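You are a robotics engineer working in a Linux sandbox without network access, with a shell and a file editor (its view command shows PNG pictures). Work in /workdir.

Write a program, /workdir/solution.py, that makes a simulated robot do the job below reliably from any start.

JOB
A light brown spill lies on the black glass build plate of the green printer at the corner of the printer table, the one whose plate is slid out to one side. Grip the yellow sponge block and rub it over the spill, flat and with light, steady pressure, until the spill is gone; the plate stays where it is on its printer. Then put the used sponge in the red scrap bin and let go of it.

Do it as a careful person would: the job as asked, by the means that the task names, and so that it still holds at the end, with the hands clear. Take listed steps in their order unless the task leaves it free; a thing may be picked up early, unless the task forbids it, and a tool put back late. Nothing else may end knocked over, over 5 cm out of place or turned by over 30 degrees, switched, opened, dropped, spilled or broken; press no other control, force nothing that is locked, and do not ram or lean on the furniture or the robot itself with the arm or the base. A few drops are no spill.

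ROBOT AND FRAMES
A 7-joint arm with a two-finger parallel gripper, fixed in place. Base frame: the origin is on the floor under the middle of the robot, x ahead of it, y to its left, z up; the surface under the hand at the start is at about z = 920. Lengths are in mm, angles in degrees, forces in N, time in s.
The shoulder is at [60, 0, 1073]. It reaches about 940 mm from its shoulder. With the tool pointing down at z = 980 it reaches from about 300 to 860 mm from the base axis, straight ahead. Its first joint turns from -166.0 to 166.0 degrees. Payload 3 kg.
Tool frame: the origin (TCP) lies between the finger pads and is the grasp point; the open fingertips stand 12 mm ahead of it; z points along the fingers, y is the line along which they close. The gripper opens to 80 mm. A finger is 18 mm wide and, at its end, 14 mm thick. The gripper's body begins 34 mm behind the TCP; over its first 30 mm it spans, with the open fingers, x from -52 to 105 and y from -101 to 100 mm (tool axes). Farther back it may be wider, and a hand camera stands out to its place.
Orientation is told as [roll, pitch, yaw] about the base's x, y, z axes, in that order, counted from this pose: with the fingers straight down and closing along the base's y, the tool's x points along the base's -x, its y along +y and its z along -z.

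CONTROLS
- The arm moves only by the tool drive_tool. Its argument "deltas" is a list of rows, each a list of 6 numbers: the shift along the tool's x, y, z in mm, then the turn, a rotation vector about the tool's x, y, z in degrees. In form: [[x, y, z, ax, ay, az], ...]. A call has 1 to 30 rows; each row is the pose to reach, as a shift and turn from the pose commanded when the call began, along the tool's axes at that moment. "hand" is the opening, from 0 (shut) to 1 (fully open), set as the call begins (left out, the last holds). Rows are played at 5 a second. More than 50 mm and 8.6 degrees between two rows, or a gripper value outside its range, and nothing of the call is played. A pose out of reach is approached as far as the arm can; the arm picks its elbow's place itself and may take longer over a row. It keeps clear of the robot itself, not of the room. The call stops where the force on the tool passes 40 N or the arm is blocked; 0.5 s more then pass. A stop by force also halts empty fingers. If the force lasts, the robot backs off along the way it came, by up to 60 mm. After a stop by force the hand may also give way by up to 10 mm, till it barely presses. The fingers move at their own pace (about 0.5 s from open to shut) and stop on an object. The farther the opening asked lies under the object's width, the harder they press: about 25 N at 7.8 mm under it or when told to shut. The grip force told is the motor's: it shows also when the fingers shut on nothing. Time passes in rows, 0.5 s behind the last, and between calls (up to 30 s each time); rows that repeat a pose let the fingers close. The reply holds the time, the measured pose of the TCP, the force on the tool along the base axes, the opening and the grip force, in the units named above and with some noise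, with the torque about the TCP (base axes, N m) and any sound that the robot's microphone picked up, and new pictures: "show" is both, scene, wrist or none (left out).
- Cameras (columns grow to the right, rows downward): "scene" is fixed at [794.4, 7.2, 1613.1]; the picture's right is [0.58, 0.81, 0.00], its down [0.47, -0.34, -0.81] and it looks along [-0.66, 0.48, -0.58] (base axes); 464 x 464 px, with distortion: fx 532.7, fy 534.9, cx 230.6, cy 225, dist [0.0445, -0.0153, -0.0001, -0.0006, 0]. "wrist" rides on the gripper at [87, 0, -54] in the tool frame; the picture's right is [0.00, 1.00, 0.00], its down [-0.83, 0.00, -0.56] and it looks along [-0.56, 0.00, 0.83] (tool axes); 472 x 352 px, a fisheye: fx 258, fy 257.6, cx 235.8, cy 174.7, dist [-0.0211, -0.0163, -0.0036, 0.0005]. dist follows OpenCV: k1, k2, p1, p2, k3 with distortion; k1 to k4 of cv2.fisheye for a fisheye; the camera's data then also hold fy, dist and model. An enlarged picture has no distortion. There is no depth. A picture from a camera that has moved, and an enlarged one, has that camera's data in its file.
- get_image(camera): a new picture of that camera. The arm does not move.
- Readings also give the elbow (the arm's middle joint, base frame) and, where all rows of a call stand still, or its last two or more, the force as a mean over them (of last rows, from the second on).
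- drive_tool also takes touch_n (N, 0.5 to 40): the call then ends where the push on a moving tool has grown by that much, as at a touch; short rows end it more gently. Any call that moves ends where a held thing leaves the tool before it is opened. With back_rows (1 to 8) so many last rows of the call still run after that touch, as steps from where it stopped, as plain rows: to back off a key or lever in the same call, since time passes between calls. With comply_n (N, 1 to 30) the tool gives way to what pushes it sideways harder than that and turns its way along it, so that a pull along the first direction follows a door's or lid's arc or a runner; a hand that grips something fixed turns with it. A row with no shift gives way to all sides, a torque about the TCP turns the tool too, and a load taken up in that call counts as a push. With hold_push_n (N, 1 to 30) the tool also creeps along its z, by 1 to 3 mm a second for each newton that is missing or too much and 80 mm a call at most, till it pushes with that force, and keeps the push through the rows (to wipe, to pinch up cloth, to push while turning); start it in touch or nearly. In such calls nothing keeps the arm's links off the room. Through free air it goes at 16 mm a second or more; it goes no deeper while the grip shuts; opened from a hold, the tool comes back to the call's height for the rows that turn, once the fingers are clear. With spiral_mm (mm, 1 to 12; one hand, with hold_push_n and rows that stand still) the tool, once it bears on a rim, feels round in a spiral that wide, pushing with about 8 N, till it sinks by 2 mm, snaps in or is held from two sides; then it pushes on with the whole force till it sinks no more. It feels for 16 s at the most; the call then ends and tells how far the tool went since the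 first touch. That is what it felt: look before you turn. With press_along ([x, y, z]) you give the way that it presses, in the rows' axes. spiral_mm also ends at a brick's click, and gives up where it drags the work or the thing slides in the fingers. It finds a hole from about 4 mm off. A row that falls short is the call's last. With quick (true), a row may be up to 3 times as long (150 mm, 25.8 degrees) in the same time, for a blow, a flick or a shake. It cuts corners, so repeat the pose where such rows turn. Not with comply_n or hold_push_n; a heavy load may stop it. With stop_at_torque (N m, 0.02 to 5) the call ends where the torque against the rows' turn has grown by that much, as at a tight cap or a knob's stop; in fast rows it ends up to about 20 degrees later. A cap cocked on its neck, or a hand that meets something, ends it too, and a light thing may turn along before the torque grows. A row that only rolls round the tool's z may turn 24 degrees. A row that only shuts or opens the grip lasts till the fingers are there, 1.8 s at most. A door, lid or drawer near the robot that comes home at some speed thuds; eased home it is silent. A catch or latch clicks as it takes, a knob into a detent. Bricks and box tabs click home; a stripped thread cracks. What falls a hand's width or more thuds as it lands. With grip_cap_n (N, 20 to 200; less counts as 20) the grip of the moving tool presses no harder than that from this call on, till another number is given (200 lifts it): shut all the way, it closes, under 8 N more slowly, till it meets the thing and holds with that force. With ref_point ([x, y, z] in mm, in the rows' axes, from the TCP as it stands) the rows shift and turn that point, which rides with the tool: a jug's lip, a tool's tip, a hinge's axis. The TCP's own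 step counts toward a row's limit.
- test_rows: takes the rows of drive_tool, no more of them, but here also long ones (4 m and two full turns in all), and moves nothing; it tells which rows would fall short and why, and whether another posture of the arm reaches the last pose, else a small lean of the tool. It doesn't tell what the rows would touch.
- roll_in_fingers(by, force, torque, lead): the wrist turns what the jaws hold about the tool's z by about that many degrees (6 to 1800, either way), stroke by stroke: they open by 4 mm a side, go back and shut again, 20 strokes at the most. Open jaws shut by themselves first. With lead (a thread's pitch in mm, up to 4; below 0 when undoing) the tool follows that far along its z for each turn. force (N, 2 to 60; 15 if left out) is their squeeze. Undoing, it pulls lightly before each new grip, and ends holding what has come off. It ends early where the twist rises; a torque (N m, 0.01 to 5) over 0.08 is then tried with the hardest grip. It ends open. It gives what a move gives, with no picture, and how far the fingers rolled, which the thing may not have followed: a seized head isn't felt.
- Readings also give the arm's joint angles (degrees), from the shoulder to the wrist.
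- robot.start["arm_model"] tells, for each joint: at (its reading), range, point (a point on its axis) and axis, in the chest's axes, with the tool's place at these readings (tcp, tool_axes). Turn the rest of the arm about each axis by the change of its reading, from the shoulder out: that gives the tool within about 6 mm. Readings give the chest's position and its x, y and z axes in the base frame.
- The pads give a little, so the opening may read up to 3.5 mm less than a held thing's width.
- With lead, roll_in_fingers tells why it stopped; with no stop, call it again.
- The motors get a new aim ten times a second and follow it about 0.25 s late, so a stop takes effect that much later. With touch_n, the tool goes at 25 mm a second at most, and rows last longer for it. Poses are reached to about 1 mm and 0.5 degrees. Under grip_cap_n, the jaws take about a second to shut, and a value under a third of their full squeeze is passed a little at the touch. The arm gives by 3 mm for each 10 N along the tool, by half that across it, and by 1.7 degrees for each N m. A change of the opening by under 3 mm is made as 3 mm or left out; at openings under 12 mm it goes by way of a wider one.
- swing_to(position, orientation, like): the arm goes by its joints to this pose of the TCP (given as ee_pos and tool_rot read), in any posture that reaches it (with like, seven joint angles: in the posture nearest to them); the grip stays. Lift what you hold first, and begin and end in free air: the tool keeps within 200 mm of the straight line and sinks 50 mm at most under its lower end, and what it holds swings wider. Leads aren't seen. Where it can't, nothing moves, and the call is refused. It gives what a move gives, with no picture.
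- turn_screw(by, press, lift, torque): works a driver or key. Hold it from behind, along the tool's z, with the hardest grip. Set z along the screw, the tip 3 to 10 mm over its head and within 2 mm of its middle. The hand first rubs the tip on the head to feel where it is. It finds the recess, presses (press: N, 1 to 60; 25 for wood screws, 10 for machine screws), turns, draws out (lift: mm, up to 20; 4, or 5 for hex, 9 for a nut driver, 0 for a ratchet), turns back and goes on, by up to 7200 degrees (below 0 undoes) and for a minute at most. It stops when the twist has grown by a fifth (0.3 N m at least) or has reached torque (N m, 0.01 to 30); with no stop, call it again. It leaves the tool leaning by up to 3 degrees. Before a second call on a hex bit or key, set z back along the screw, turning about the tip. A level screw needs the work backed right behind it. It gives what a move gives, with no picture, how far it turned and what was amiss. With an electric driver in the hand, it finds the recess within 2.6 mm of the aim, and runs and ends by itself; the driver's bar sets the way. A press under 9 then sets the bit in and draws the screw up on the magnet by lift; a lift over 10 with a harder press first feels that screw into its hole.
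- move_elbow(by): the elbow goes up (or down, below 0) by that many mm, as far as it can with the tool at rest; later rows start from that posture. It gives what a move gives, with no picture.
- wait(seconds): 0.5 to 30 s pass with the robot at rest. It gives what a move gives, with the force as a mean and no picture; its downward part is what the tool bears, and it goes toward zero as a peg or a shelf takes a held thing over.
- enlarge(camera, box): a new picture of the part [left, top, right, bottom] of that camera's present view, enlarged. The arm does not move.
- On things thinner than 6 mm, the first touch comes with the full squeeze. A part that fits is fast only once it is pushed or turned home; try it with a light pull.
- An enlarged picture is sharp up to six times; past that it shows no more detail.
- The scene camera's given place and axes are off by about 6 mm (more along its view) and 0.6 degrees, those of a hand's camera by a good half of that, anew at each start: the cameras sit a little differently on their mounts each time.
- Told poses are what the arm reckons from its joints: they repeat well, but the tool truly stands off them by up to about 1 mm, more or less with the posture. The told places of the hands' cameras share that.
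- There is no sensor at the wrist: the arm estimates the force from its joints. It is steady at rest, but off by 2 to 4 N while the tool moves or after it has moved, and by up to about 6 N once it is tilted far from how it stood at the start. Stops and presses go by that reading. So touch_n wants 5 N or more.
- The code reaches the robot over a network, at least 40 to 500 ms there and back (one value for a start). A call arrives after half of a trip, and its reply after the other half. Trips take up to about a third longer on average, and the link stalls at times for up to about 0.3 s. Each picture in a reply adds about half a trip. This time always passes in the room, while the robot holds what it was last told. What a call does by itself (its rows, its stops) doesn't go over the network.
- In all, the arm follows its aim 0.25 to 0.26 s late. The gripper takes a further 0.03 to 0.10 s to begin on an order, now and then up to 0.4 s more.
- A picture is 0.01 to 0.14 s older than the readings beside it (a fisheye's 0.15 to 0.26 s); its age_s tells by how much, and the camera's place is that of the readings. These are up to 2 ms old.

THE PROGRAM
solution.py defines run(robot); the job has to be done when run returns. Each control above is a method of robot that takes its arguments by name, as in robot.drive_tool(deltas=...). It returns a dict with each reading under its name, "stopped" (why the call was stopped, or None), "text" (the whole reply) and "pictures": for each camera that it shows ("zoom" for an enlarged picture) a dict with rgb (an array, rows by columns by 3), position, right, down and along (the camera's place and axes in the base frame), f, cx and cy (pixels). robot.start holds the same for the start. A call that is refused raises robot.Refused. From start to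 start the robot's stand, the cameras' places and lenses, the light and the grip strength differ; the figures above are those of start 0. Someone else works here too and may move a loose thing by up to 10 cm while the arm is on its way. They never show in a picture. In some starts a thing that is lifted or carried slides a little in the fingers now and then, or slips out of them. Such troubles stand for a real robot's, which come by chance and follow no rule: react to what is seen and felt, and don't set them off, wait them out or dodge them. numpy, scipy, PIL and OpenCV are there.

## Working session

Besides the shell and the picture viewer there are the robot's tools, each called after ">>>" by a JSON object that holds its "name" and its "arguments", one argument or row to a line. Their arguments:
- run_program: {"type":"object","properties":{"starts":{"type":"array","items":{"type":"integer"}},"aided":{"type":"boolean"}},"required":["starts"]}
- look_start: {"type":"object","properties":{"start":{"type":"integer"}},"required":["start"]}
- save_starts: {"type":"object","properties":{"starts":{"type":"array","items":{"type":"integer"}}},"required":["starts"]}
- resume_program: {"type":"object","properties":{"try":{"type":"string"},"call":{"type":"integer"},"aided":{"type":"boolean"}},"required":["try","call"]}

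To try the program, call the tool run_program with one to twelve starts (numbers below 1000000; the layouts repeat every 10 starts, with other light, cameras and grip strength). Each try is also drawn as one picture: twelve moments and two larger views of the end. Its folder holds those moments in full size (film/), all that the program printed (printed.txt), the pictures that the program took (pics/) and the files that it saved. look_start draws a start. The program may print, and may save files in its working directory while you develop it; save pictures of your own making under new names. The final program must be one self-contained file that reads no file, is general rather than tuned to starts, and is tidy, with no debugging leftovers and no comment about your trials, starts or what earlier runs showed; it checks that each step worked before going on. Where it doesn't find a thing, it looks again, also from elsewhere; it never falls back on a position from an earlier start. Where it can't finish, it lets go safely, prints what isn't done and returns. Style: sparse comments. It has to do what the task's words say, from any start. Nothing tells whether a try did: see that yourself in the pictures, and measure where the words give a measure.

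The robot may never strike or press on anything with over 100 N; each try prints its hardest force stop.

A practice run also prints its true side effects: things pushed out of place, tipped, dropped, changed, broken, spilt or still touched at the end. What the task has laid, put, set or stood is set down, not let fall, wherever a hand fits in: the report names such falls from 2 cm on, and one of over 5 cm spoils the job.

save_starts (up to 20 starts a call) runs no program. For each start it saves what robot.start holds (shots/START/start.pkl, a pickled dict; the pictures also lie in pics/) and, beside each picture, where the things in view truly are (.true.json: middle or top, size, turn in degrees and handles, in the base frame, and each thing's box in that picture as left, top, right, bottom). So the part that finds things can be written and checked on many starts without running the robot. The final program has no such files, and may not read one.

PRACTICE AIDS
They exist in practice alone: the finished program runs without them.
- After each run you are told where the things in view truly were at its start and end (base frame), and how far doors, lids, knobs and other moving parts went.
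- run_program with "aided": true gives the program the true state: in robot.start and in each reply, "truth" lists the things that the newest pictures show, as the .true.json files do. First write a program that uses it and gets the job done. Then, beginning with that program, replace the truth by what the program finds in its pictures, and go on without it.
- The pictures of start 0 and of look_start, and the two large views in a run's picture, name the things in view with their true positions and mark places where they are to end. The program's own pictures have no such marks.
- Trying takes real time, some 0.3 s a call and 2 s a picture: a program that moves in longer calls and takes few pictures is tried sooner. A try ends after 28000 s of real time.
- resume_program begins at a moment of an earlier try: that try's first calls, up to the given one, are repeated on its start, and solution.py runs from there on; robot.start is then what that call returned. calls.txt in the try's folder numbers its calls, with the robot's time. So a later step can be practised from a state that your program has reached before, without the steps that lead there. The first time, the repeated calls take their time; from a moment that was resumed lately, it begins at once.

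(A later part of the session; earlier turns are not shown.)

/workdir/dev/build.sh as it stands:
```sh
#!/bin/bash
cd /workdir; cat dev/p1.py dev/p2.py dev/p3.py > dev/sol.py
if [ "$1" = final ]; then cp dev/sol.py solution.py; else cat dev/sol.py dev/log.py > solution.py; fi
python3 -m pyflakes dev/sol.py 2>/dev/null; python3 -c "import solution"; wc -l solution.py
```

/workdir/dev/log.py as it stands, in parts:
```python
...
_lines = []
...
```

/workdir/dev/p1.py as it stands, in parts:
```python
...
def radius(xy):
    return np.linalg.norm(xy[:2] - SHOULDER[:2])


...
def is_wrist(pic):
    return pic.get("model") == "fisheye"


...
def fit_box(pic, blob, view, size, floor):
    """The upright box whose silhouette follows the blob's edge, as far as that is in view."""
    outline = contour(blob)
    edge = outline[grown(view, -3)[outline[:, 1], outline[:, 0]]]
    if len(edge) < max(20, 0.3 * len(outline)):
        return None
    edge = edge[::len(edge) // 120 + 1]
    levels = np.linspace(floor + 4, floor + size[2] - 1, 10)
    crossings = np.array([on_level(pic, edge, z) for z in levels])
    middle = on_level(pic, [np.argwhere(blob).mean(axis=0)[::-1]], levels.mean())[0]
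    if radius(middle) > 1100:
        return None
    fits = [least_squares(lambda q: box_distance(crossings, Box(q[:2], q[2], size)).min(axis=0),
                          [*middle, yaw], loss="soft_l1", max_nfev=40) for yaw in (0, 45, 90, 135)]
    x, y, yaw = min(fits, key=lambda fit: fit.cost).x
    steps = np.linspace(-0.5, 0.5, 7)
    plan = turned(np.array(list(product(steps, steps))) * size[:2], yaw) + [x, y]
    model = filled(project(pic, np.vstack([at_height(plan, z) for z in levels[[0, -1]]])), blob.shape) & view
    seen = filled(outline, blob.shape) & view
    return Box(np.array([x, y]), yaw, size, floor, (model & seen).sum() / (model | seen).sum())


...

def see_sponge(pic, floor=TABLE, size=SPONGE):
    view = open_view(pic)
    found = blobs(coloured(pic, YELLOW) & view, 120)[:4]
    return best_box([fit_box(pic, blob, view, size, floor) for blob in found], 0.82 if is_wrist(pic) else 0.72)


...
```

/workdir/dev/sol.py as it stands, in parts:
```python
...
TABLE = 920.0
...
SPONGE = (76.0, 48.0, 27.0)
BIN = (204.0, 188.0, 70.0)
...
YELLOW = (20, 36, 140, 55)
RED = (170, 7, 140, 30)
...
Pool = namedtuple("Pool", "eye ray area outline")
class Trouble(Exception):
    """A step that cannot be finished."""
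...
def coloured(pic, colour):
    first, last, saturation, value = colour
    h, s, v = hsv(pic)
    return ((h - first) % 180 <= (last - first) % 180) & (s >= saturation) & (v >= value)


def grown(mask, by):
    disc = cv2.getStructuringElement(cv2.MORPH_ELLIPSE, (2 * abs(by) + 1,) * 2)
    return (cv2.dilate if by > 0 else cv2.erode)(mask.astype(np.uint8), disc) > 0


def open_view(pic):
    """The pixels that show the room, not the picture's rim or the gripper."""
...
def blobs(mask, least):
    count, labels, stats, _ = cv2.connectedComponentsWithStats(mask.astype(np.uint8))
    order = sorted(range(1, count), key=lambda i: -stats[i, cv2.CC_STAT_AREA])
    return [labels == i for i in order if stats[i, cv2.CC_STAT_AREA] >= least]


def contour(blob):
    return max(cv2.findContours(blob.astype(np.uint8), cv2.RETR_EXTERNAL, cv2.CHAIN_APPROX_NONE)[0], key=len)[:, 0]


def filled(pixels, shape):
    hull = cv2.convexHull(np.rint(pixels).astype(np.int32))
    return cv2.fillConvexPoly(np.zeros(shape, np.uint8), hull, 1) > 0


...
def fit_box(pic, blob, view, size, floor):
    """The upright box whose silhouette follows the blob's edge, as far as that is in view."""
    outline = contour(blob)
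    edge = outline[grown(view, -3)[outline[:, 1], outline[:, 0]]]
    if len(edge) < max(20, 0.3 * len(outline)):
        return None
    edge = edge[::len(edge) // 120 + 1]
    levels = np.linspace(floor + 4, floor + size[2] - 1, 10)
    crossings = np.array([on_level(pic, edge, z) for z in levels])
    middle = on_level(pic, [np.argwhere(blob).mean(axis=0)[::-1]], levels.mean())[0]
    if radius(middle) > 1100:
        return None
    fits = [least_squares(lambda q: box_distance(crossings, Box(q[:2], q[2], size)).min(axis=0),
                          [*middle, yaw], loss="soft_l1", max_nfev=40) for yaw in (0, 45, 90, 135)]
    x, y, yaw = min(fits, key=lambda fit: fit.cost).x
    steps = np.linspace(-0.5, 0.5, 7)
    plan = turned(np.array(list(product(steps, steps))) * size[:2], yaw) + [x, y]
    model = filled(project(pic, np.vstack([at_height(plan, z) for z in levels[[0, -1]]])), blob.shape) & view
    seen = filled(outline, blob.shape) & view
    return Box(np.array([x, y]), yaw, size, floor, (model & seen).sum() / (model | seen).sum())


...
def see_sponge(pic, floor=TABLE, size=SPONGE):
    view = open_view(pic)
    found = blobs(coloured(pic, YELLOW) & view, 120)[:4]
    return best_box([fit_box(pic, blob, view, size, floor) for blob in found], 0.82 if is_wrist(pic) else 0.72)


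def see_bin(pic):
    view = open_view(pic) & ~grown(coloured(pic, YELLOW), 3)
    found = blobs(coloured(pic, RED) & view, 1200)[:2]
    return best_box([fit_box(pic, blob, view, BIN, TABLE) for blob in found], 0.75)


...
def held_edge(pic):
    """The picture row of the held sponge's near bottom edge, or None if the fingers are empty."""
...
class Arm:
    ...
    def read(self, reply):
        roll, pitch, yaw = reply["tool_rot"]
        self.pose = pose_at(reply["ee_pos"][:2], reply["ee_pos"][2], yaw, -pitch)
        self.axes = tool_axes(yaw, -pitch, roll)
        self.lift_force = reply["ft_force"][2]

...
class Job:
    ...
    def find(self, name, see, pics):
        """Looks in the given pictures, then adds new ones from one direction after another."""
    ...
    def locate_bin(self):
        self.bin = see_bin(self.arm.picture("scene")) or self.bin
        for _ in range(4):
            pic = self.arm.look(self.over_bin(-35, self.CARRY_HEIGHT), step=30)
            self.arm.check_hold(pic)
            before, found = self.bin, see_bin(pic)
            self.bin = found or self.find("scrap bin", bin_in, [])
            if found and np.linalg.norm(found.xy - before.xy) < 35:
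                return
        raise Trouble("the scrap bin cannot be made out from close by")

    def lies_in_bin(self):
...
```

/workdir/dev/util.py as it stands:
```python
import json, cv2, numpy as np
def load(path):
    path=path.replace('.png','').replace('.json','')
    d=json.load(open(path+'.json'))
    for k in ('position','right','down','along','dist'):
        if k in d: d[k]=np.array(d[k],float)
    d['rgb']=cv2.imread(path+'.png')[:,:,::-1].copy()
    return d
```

View /tmp/m1.png

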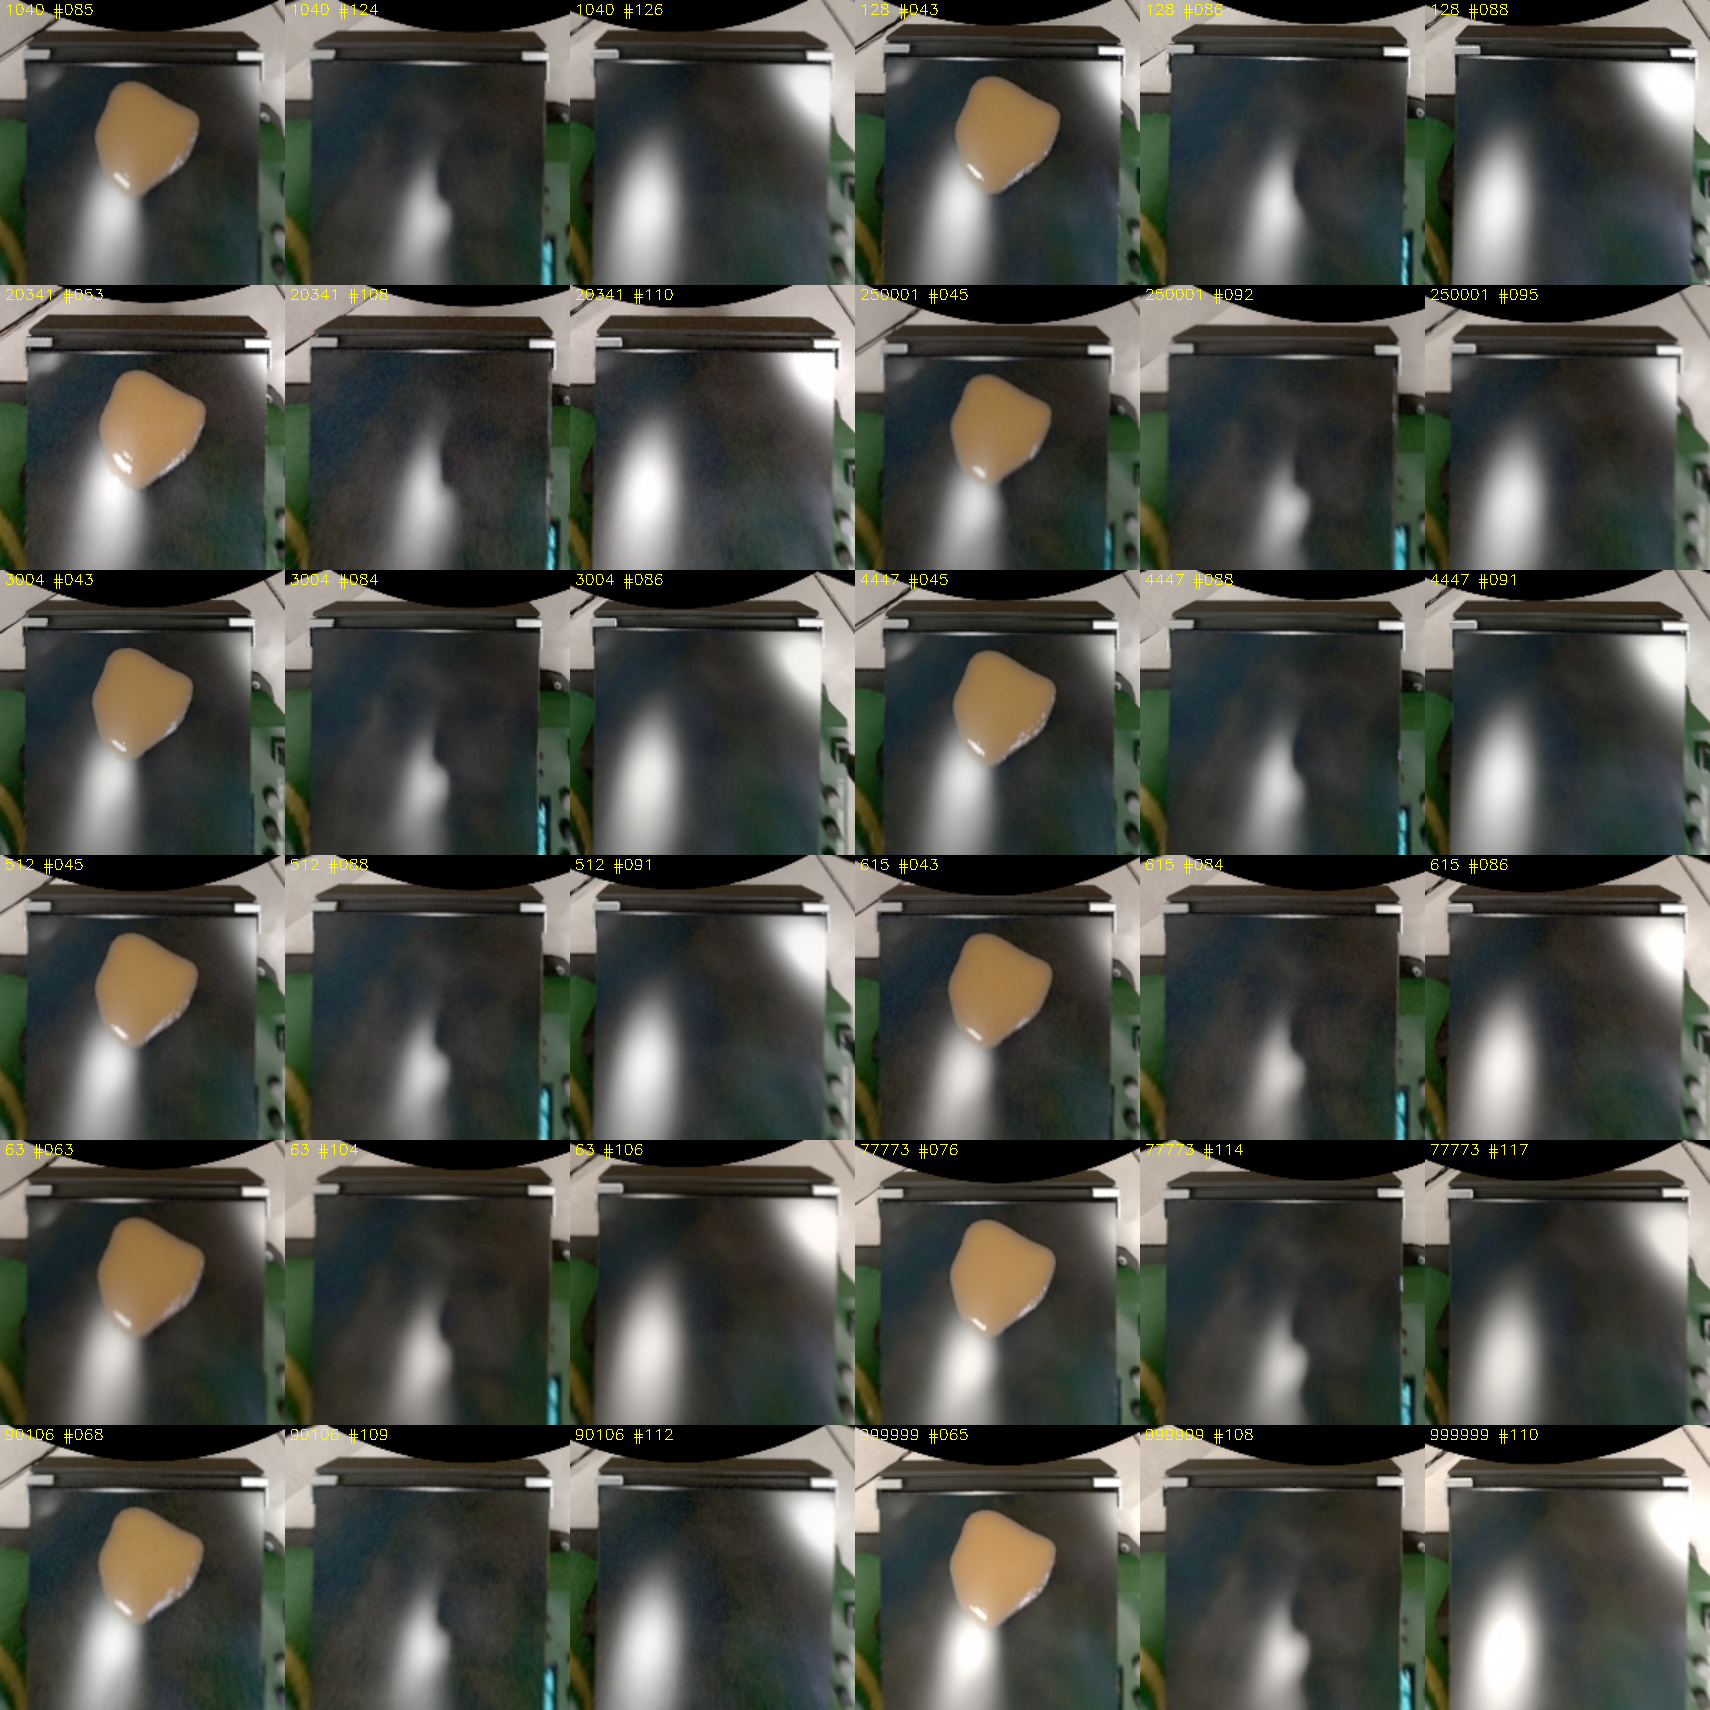

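View /workdir/runs/021_start1040/film.png

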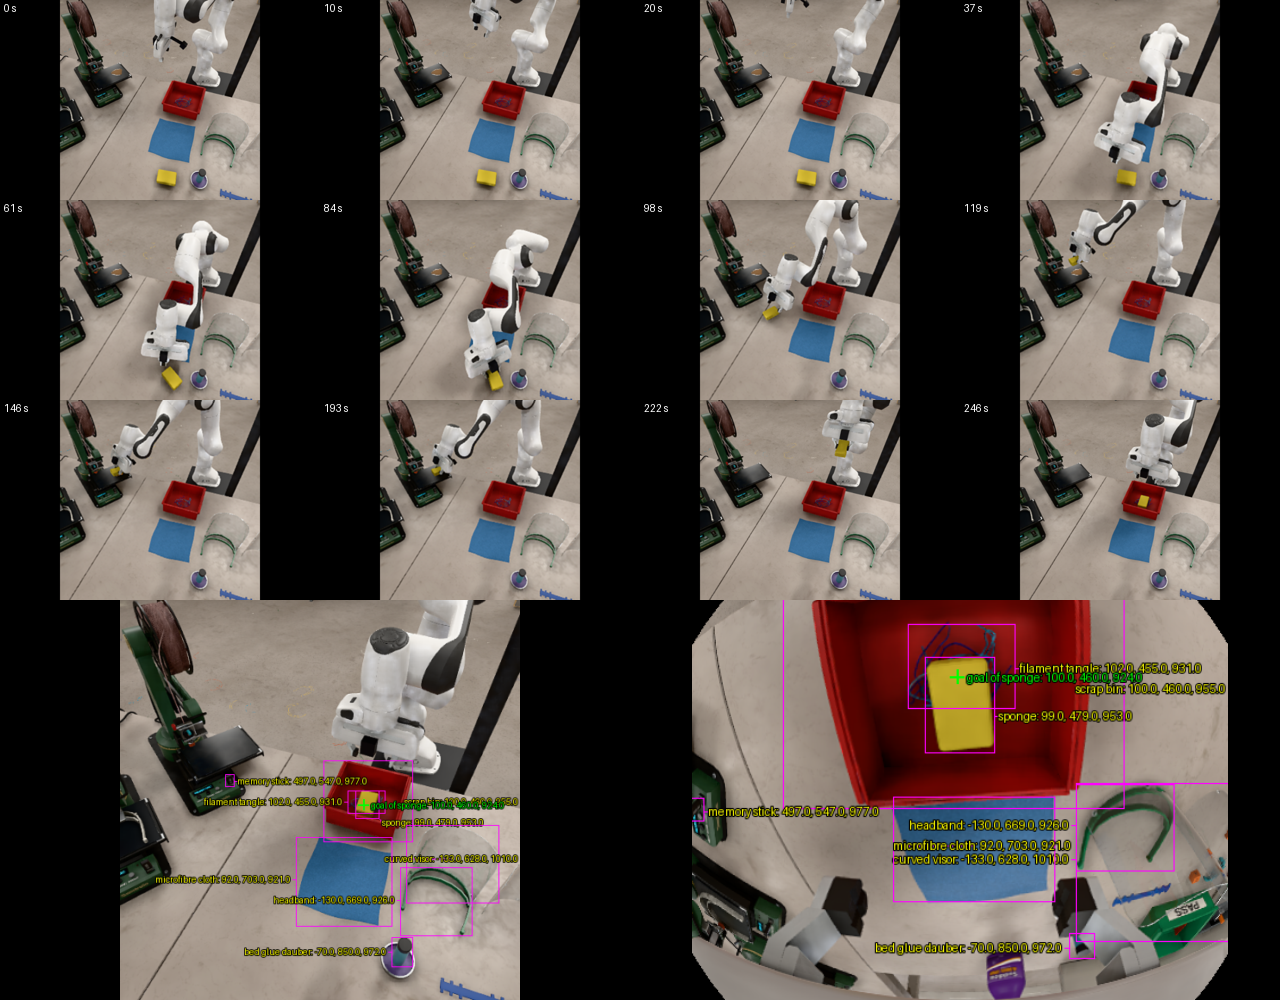

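```bash
cd /workdir; ls runs/021_start1040/film; ls runs/021_start1040/pics | grep png | tail -22 | tr '\n' ' '; cat > dev/t13.py <<'E'
import sys,glob; sys.path.insert(0,'dev')
from sol import *
from util import load
d=sys.argv[1]
for f in sorted(glob.glob(d+'/pics/*.png')):
    if f.split('/')[-1]<sys.argv[2]: continue
    p=load(f); view = open_view(p) & ~grown(coloured(p, YELLOW), 3)
    found = blobs(coloured(p, RED) & view, 1200)[:2]
    bs=[fit_box(p, b, view, BIN, TABLE) for b in found]
    print(f[-13:],p['position'].round(),[(int(b.sum()),None if x is None else (x.xy.round().tolist(),round(x.match,2))) for b,x in zip(found,bs)])
E
python3 dev/t13.py runs/021_start1040 126
python3 - <<'E'
import cv2,glob,numpy as np
fs=sorted(glob.glob('/workdir/runs/021_start1040/film/*.png'))
ims=[cv2.imread(f) for f in (fs[0],fs[-2],fs[-1])]
print(ims[0].shape)
cv2.imwrite('/tmp/m2.png',np.hstack([cv2.resize(i[90:290,130:330],None,fx=3,fy=3,interpolation=cv2.INTER_CUBIC) for i in ims]))
E
```

```text
00_0s.png
01_10s.png
02_20s.png
03_37s.png
04_61s.png
05_84s.png
06_98s.png
07_119s.png
08_146s.png
09_193s.png
10_222s.png
11_246s.png
093_wrist.png 095_wrist.png 097_wrist.png 099_wrist.png 101_wrist.png 104_wrist.png 106_wrist.png 108_wrist.png 124_wrist.png 126_wrist.png 127_scene.png 129_wrist.png 133_wrist.png 134_scene.png 136_wrist.png 140_wrist.png 141_scene.png 143_wrist.png 147_wrist.png 148_scene.png 150_wrist.png 158_wrist.png 126_wrist.png [ 510.  302. 1088.] []
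127_scene.png [  -6. 1126. 1713.] [(6422, ([92.0, 462.0], np.float64(0.95)))]
129_wrist.png [  84.  341. 1124.] [(37942, ([101.0, 472.0], np.float64(0.9))), (1443, ([177.0, 326.0], np.float64(0.03)))]
133_wrist.png [  60.  302. 1300.] [(18008, ([98.0, 461.0], np.float64(0.98)))]
134_scene.png [  -6. 1126. 1713.] [(6420, ([92.0, 462.0], np.float64(0.95)))]
136_wrist.png [  89.  338. 1122.] [(37569, ([94.0, 506.0], np.float64(0.59)))]
140_wrist.png [  60.  302. 1300.] [(17984, ([99.0, 461.0], np.float64(0.98)))]
141_scene.png [  -6. 1126. 1713.] [(6425, ([92.0, 462.0], np.float64(0.95)))]
143_wrist.png [  88.  339. 1123.] [(38116, ([94.0, 508.0], np.float64(0.57)))]
147_wrist.png [  60.  302. 1301.] [(17972, ([98.0, 460.0], np.float64(0.98)))]
148_scene.png [  -6. 1126. 1713.] [(6417, ([92.0, 462.0], np.float64(0.95)))]
150_wrist.png [  88.  338. 1123.] [(37399, ([99.0, 466.0], np.float64(0.94)))]
158_wrist.png [  92.  408. 1202.] [(33660, ([99.0, 461.0], np.float64(0.99)))]
(400, 640, 3)
```

View /tmp/m2.png

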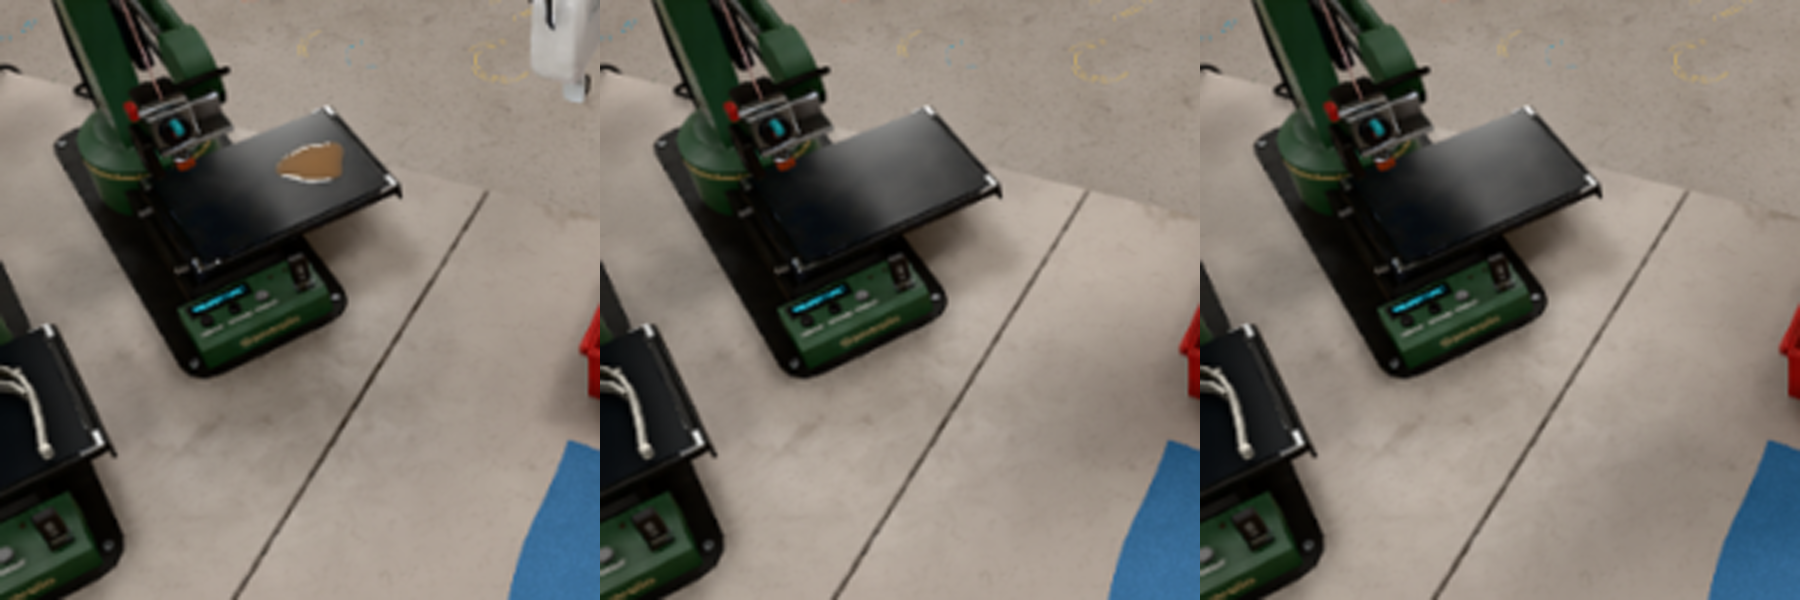

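```bash
cd /workdir; cat > dev/t14.py <<'E'
import sys,glob; sys.path.insert(0,'dev')
from sol import *
from util import load
ims=[]
for f in sys.argv[1:]:
    p=load(f); view = open_view(p) & ~grown(coloured(p, YELLOW), 3)
    m=coloured(p, RED) & view
    im=p['rgb'][:,:,::-1].copy(); im2=(255*(im/255)**0.6).astype(np.uint8); im2[~view]//=3
    b=blobs(m,1200)[0]; o=contour(b); e=o[grown(view,-3)[o[:,1],o[:,0]]]
    im2[e[:,1],e[:,0]]=(0,255,0)
    ims.append(np.vstack([im,im2]))
cv2.imwrite('/tmp/m1.png',np.hstack(ims))
E
python3 dev/t14.py runs/021_start1040/pics/{129,136,150}_wrist.png runs/021_start63/pics/$(ls runs/021_start63/pics | grep wrist.png | tail -2 | head -1)
```

```text
(no output)
```

View /tmp/m1.png

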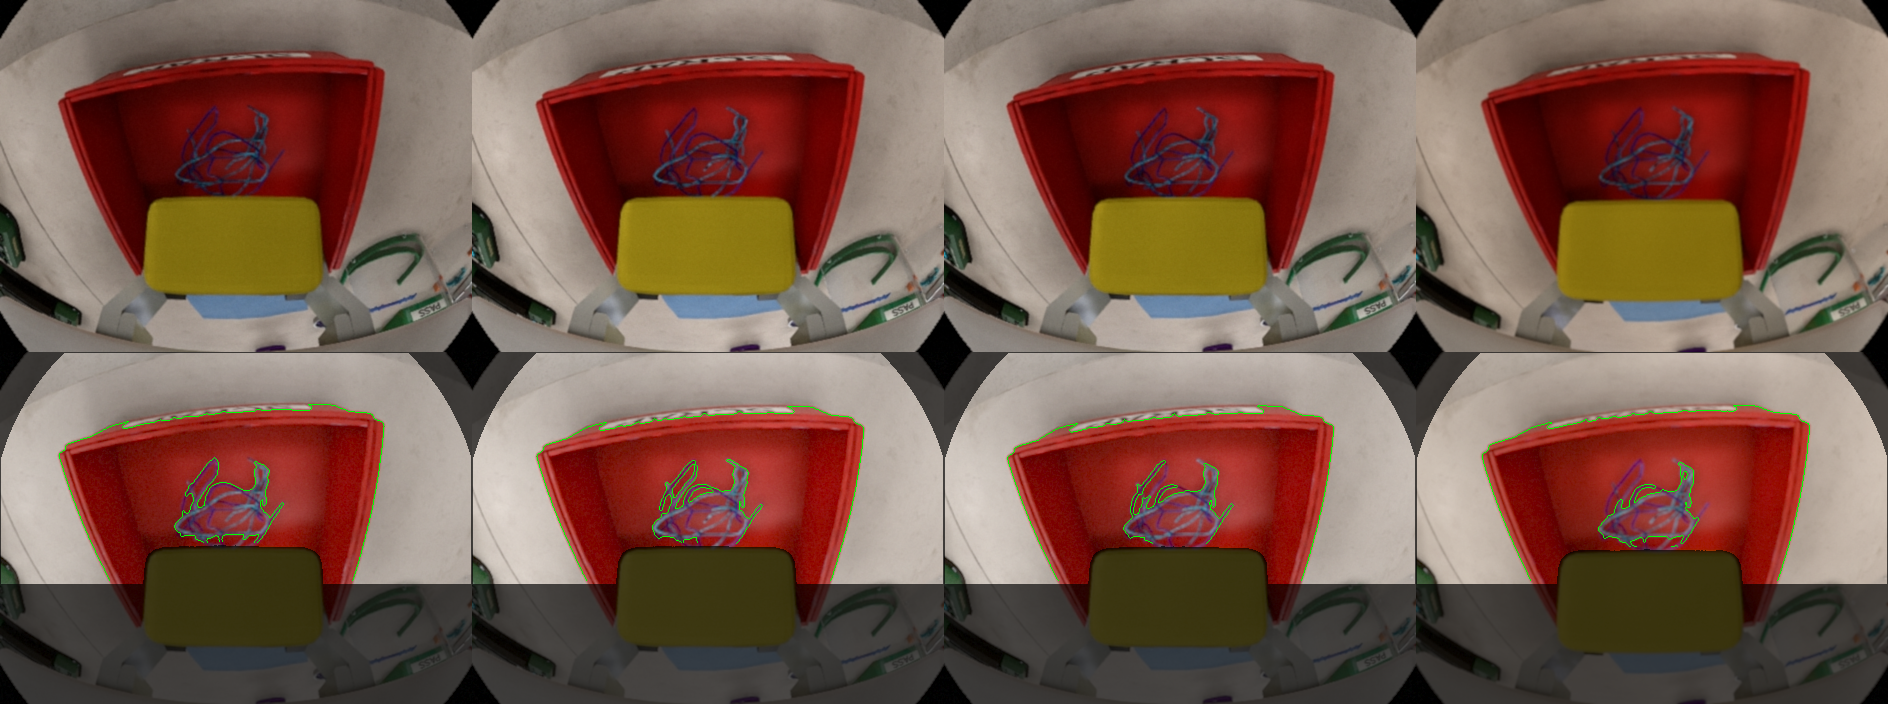

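```bash
cd /workdir/dev; cp sol.py sol_old.py; python3 - <<'E'
def sub(s,a,b):
    assert s.count(a)==1,(s.count(a),a)
    return s.replace(a,b)
s=open('p1.py').read()
s=sub(s,'''follows the blob's edge, as far''','''follows the blob's outer edge, as far''')
s=sub(s,'''    edge = outline[grown(view, -3)[outline[:, 1], outline[:, 0]]]
    if len(edge) < max(20, 0.3 * len(outline)):
''','''    hull = filled(outline, blob.shape)
    edge = outline[(grown(view, -3) & ~grown(hull, -5))[outline[:, 1], outline[:, 0]]]
    if len(edge) < max(20, 0.3 * len(contour(hull))):
''')
s=sub(s,"    seen = filled(outline, blob.shape) & view\n","    seen = hull & view\n")
open('p1.py','w').write(s)
s=open('p3.py').read()
s=sub(s,'''            before, found = self.bin, see_bin(pic)
            self.bin = found or self.find("scrap bin", bin_in, [])
            if found and np.linalg.norm(found.xy - before.xy) < 35:
                return
        raise Trouble("the scrap bin cannot be made out from close by")
''','''            before, self.bin = self.bin, see_bin(pic) or self.find("scrap bin", bin_in, [])
            if np.linalg.norm(self.bin.xy - before.xy) < 35:
                return
        raise Trouble("the views of the scrap bin do not agree")
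''')
open('p3.py','w').write(s)
E
./build.sh final; cd ..
cat > dev/t15.py <<'E'
import sys,glob,re; sys.path.insert(0,'dev')
import sol, sol_old, numpy as np
from util import load
from multiprocessing import Pool
def f(d):
    n=int(d.split('start')[1])%10
    off=np.array({1:(100,-50),4:(100,-50),7:(100,-50),2:(50,-50),5:(50,-50),8:(50,-50)}.get(n,(0,0)))
    out=[]
    for fn in sorted(glob.glob(d+'/pics/*.png')):
        p=load(fn); w='wrist' in fn
        held=w and sol.held_edge(p) is not None
        if held and p['position'][0]-off[0]>250: continue
        r=[]
        for m in (sol_old,sol):
            b=m.see_bin(p); s=None if held else m.see_sponge(p)
            r.append((None if b is None else (float(np.linalg.norm(b.xy-off-[100,460])),float(b.match)), None if s is None else (*s.xy,s.yaw%180,s.match)))
        out.append((fn,w,held,float(np.linalg.norm(p['position'][:2]-off-[85,340])),r))
    return out
if __name__=='__main__':
    R=sum(Pool(2).map(f,sys.argv[1:]),[])
    for name,sel in (('close',lambda r:r[2] and r[3]<60),('wrist',lambda r:r[1] and not r[2]),('scene',lambda r:not r[1])):
        S=[r for r in R if sel(r)]
        for k in (0,1):
            v=np.array([r[4][k][0] for r in S if r[4][k][0]])
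            print(name,'bin',['old','new'][k],len(v),'of',len(S),'err med/max',np.median(v[:,0]).round(1),v[:,0].max().round(1),'match min/med',v[:,1].min().round(2),np.median(v[:,1]).round(2))
    both=[(r[0],np.subtract(r[4][1][1],r[4][0][1])) for r in R if r[4][0][1] and r[4][1][1]]
    print('sponge both',len(both),'only old',[r[0] for r in R if r[4][0][1] and not r[4][1][1]],'only new',[r[0] for r in R if r[4][1][1] and not r[4][0][1]])
    for fn,d in both:
        if np.abs(d[:3]).max()>0.7: print(fn,d.round(2))
E
time python3 dev/t15.py runs/021_start* runs/016_start* runs/014_start{28,29,32,33,34,35,37,38}
```

```text
862 solution.py
close bin old 30 of 42 err med/max 6.0 18.6 match min/med 0.83 0.96
close bin new 42 of 42 err med/max 4.7 16.2 match min/med 0.94 0.98
wrist bin old 122 of 323 err med/max 5.1 36.8 match min/med 0.89 0.98
wrist bin new 128 of 323 err med/max 5.1 36.8 match min/med 0.89 0.98
scene bin old 124 of 125 err med/max 10.9 30.6 match min/med 0.81 0.95
scene bin new 124 of 125 err med/max 10.8 30.6 match min/med 0.81 0.95
sponge both 345 only old [] only new []
runs/021_start615/pics/087_scene.png [-0.52  0.72 -2.85 -0.01]
runs/016_start23/pics/112_scene.png [-1508.4   -470.79   -48.11     0.  ]
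real	0m31.194s
user	0m57.824s
sys	0m1.055s
```

```bash
cd /workdir; cat > dev/t16.py <<'E'
import sys,glob,re; sys.path.insert(0,'dev')
from sol import *
from util import load
from multiprocessing import Pool as MP
def f(d):
    out=[]
    for fn in sorted(glob.glob(d+'/pics/*scene.png')):
        p=load(fn); view=open_view(p)
        for b in blobs(coloured(p,YELLOW)&view,120)[:4]:
            x=fit_box(p,b,view,SPONGE,TABLE)
            if x and x.match>0.6: out.append((fn,np.argwhere(b).mean(0)[::-1],int(b.sum()),x))
    return out
if __name__=='__main__':
    R=sum(MP(2).map(f,sys.argv[1:]),[]); tiles=[]; good=[]
    for fn,c,a,x in R:
        if np.linalg.norm(x.xy-[110,860])<90: good.append(x.match); continue
        if x.match<0.7: continue
        im=cv2.imread(fn); im=cv2.copyMakeBorder(im,40,40,40,40,0); u,v=c.astype(int)
        t=cv2.resize(im[v:v+80,u:u+80],None,fx=2.5,fy=2.5); cv2.putText(t,f'{x.match:.2f} {x.xy.round()}',(2,14),0,0.45,(255,255,0),1); cv2.putText(t,fn[5:-10].replace('/pics/',' '),(2,194),0,0.45,(255,255,0),1); tiles.append(t)
    print(len(good),np.percentile(good,[0,2,10,50]).round(2),len(tiles))
    while len(tiles)%8: tiles.append(0*tiles[0])
    cv2.imwrite('/tmp/m1.png',np.vstack([np.hstack(tiles[i:i+8]) for i in range(0,min(len(tiles),48),8)]))
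E
python3 dev/t16.py runs/021_start* runs/016_start* runs/014_start* runs/017_start*
```

```text
134 [0.87 0.88 0.93 0.95] 31
```

View /tmp/m1.png

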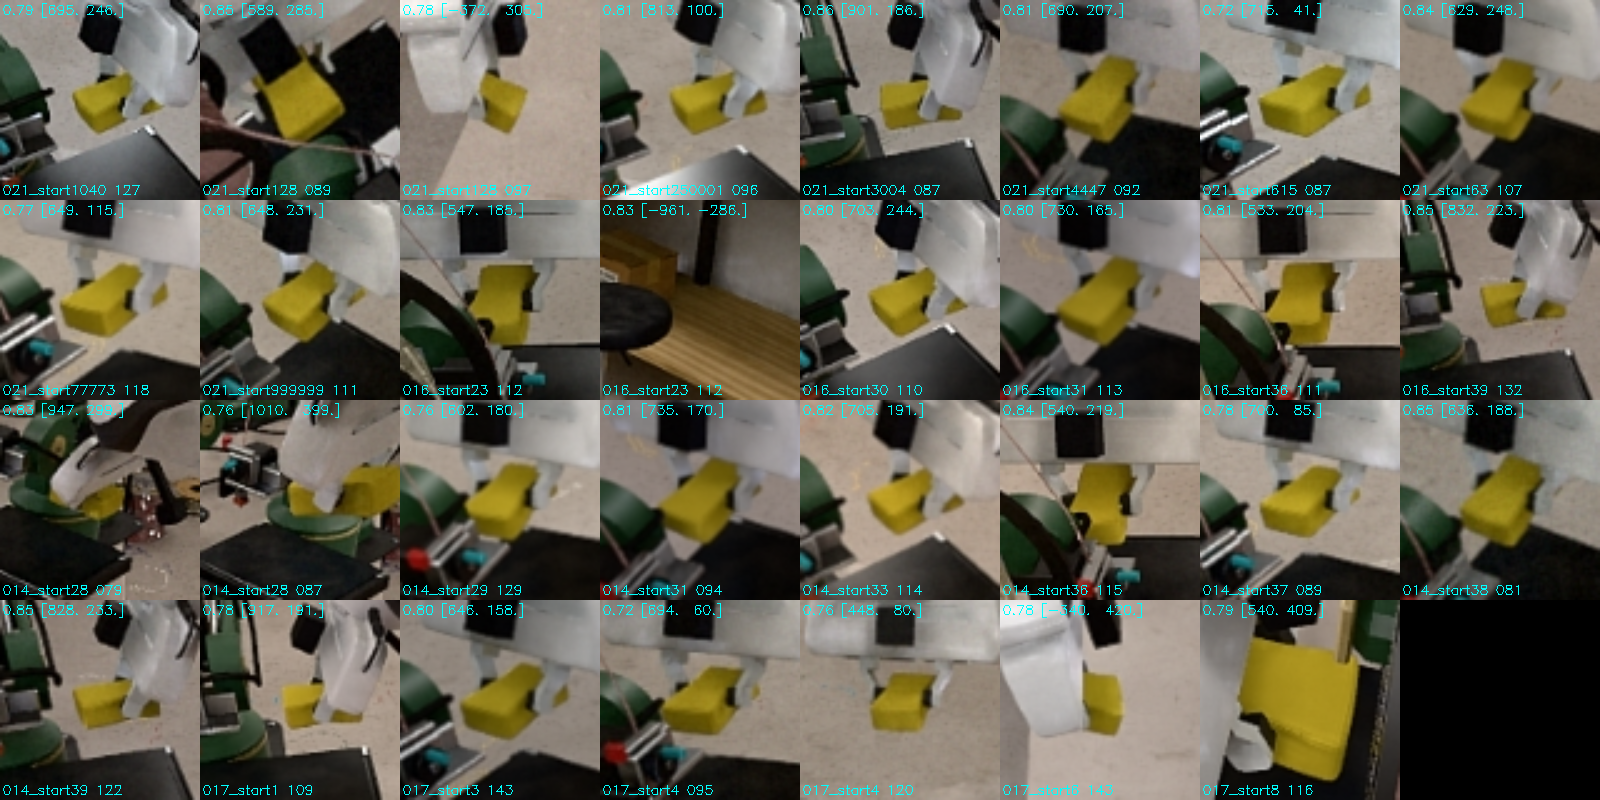

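```bash
cd /workdir/dev; python3 - <<'E'
def sub(s,a,b):
    assert s.count(a)==1,(s.count(a),a)
    return s.replace(a,b)
s=open('p1.py').read()
s=sub(s,'''def see_sponge(pic, floor=TABLE, size=SPONGE):''','''def see_sponge(pic, floor=TABLE):''')
s=sub(s,'''fit_box(pic, blob, view, size, floor) for blob in found], 0.82 if is_wrist(pic) else 0.72)''','''fit_box(pic, blob, view, SPONGE, floor) for blob in found], 0.84)''')
s=sub(s,"radius(middle) > 1100","radius(middle) > 1020")
open('p1.py','w').write(s)
E
./build.sh final; cd ..; python3 dev/t15.py runs/021_start* runs/016_start* runs/014_start{28,29,32,33,34,35,37,38} runs/017_start* runs/019_start* | tr ',' '\n' | grep -v "scene.png" | tr '\n' ',' | cut -c1-2500; echo; grep -h ^PLAN runs/01[4-9]*/log.txt runs/020*/log.txt | awk '{print $NF}' | sort | uniq -c
```

```text
862 solution.py
close bin old 38 of 54 err med/max 6.6 20.0 match min/med 0.83 0.97,close bin new 54 of 54 err med/max 5.2 16.2 match min/med 0.94 0.98,wrist bin old 190 of 494 err med/max 5.3 48.1 match min/med 0.87 0.98,wrist bin new 198 of 494 err med/max 5.3 48.1 match min/med 0.87 0.98,scene bin old 182 of 187 err med/max 10.9 30.6 match min/med 0.81 0.95,scene bin new 182 of 187 err med/max 10.7 30.6 match min/med 0.81 0.95, 'runs/021_start128/pics/107_wrist.png', 'runs/021_start4447/pics/102_wrist.png', 'runs/021_start63/pics/125_wrist.png', 'runs/021_start90106/pics/008_wrist.png', 'runs/021_start90106/pics/123_wrist.png', 'runs/016_start23/pics/122_wrist.png', 'runs/014_start28/pics/097_wrist.png', 'runs/014_start34/pics/094_wrist.png', 'runs/014_start38/pics/092_wrist.png', 'runs/017_start3/pics/008_wrist.png', 'runs/017_start3/pics/153_wrist.png', 'runs/017_start5/pics/130_wrist.png', 'runs/017_start6/pics/008_wrist.png', 'runs/017_start6/pics/153_wrist.png',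 'runs/019_start6/pics/008_wrist.png', 'runs/019_start6/pics/165_wrist.png'] only new [],

      2 0.91
      6 0.92
      5 0.93
     11 0.94
     12 0.95
     19 0.96
     48 0.97
     14 0.98
```

```bash
cd /workdir/dev; cat >> log.py <<'E'
_find = Job.find
def _f(self, name, see, pics):
    n = len(pics); r = _find(self, name, see, pics)
    if len(pics) > n: _lines.append(f"FIND {name} +{(len(pics) - n) // 2}")
    return r
Job.find = _f
_sv = Job.survey_plate
def _s(self, pics):
    n = sum("pic wrist" in l for l in _lines); r = _sv(self, pics)
    _lines.append(f"SURVEY {sum('pic wrist' in l for l in _lines) - n}"); return r
Job.survey_plate = _s
_feel = Job.feel_plate
def _fe(self, place):
    z = _feel(self, place); _lines.append(f"FEEL {z:.1f}"); return z
Job.feel_plate = _fe
_lb = Job.locate_bin
def _l(self):
    _lb(self); _lines.append(f"BIN {self.bin.xy.round()} {self.bin.match:.2f}")
Job.locate_bin = _l
E
cat > sum2.sh <<'E'
#!/bin/bash
for d in /workdir/runs/$1_start*; do echo -n "$(basename $d | sed 's/.*start//'): "; grep -E "^(SHIFT|FIND|SURVEY|PLATE|PLAN|RESIDUE|FEEL|BIN)|stopped" $d/log.txt | sed -E "s/PLATE.*\] ([0-9.]+ [0-9.]+) spill.*/P \1/; s/PLAN ([a-z]+ -?[0-9]+).*/\1/; s/RESIDUE ([0-9]+).*/R\1/; s/SHIFT.*pics/cal/; s/FIND pair.*//; s/ +/ /g; s/\.\]/]/g; s/\. / /g" | cut -c1-90 | tr '\n' ';'; grep -E "^30 to" $d/log.txt | awk '{for(i=1;i<=NF;i++) if($i=="Fz") {s+=$(i+1);n++}} END{printf " F %.1f\n", s/n}'; done
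E
chmod +x sum2.sh; ./build.sh
```

```text
917 solution.py
```

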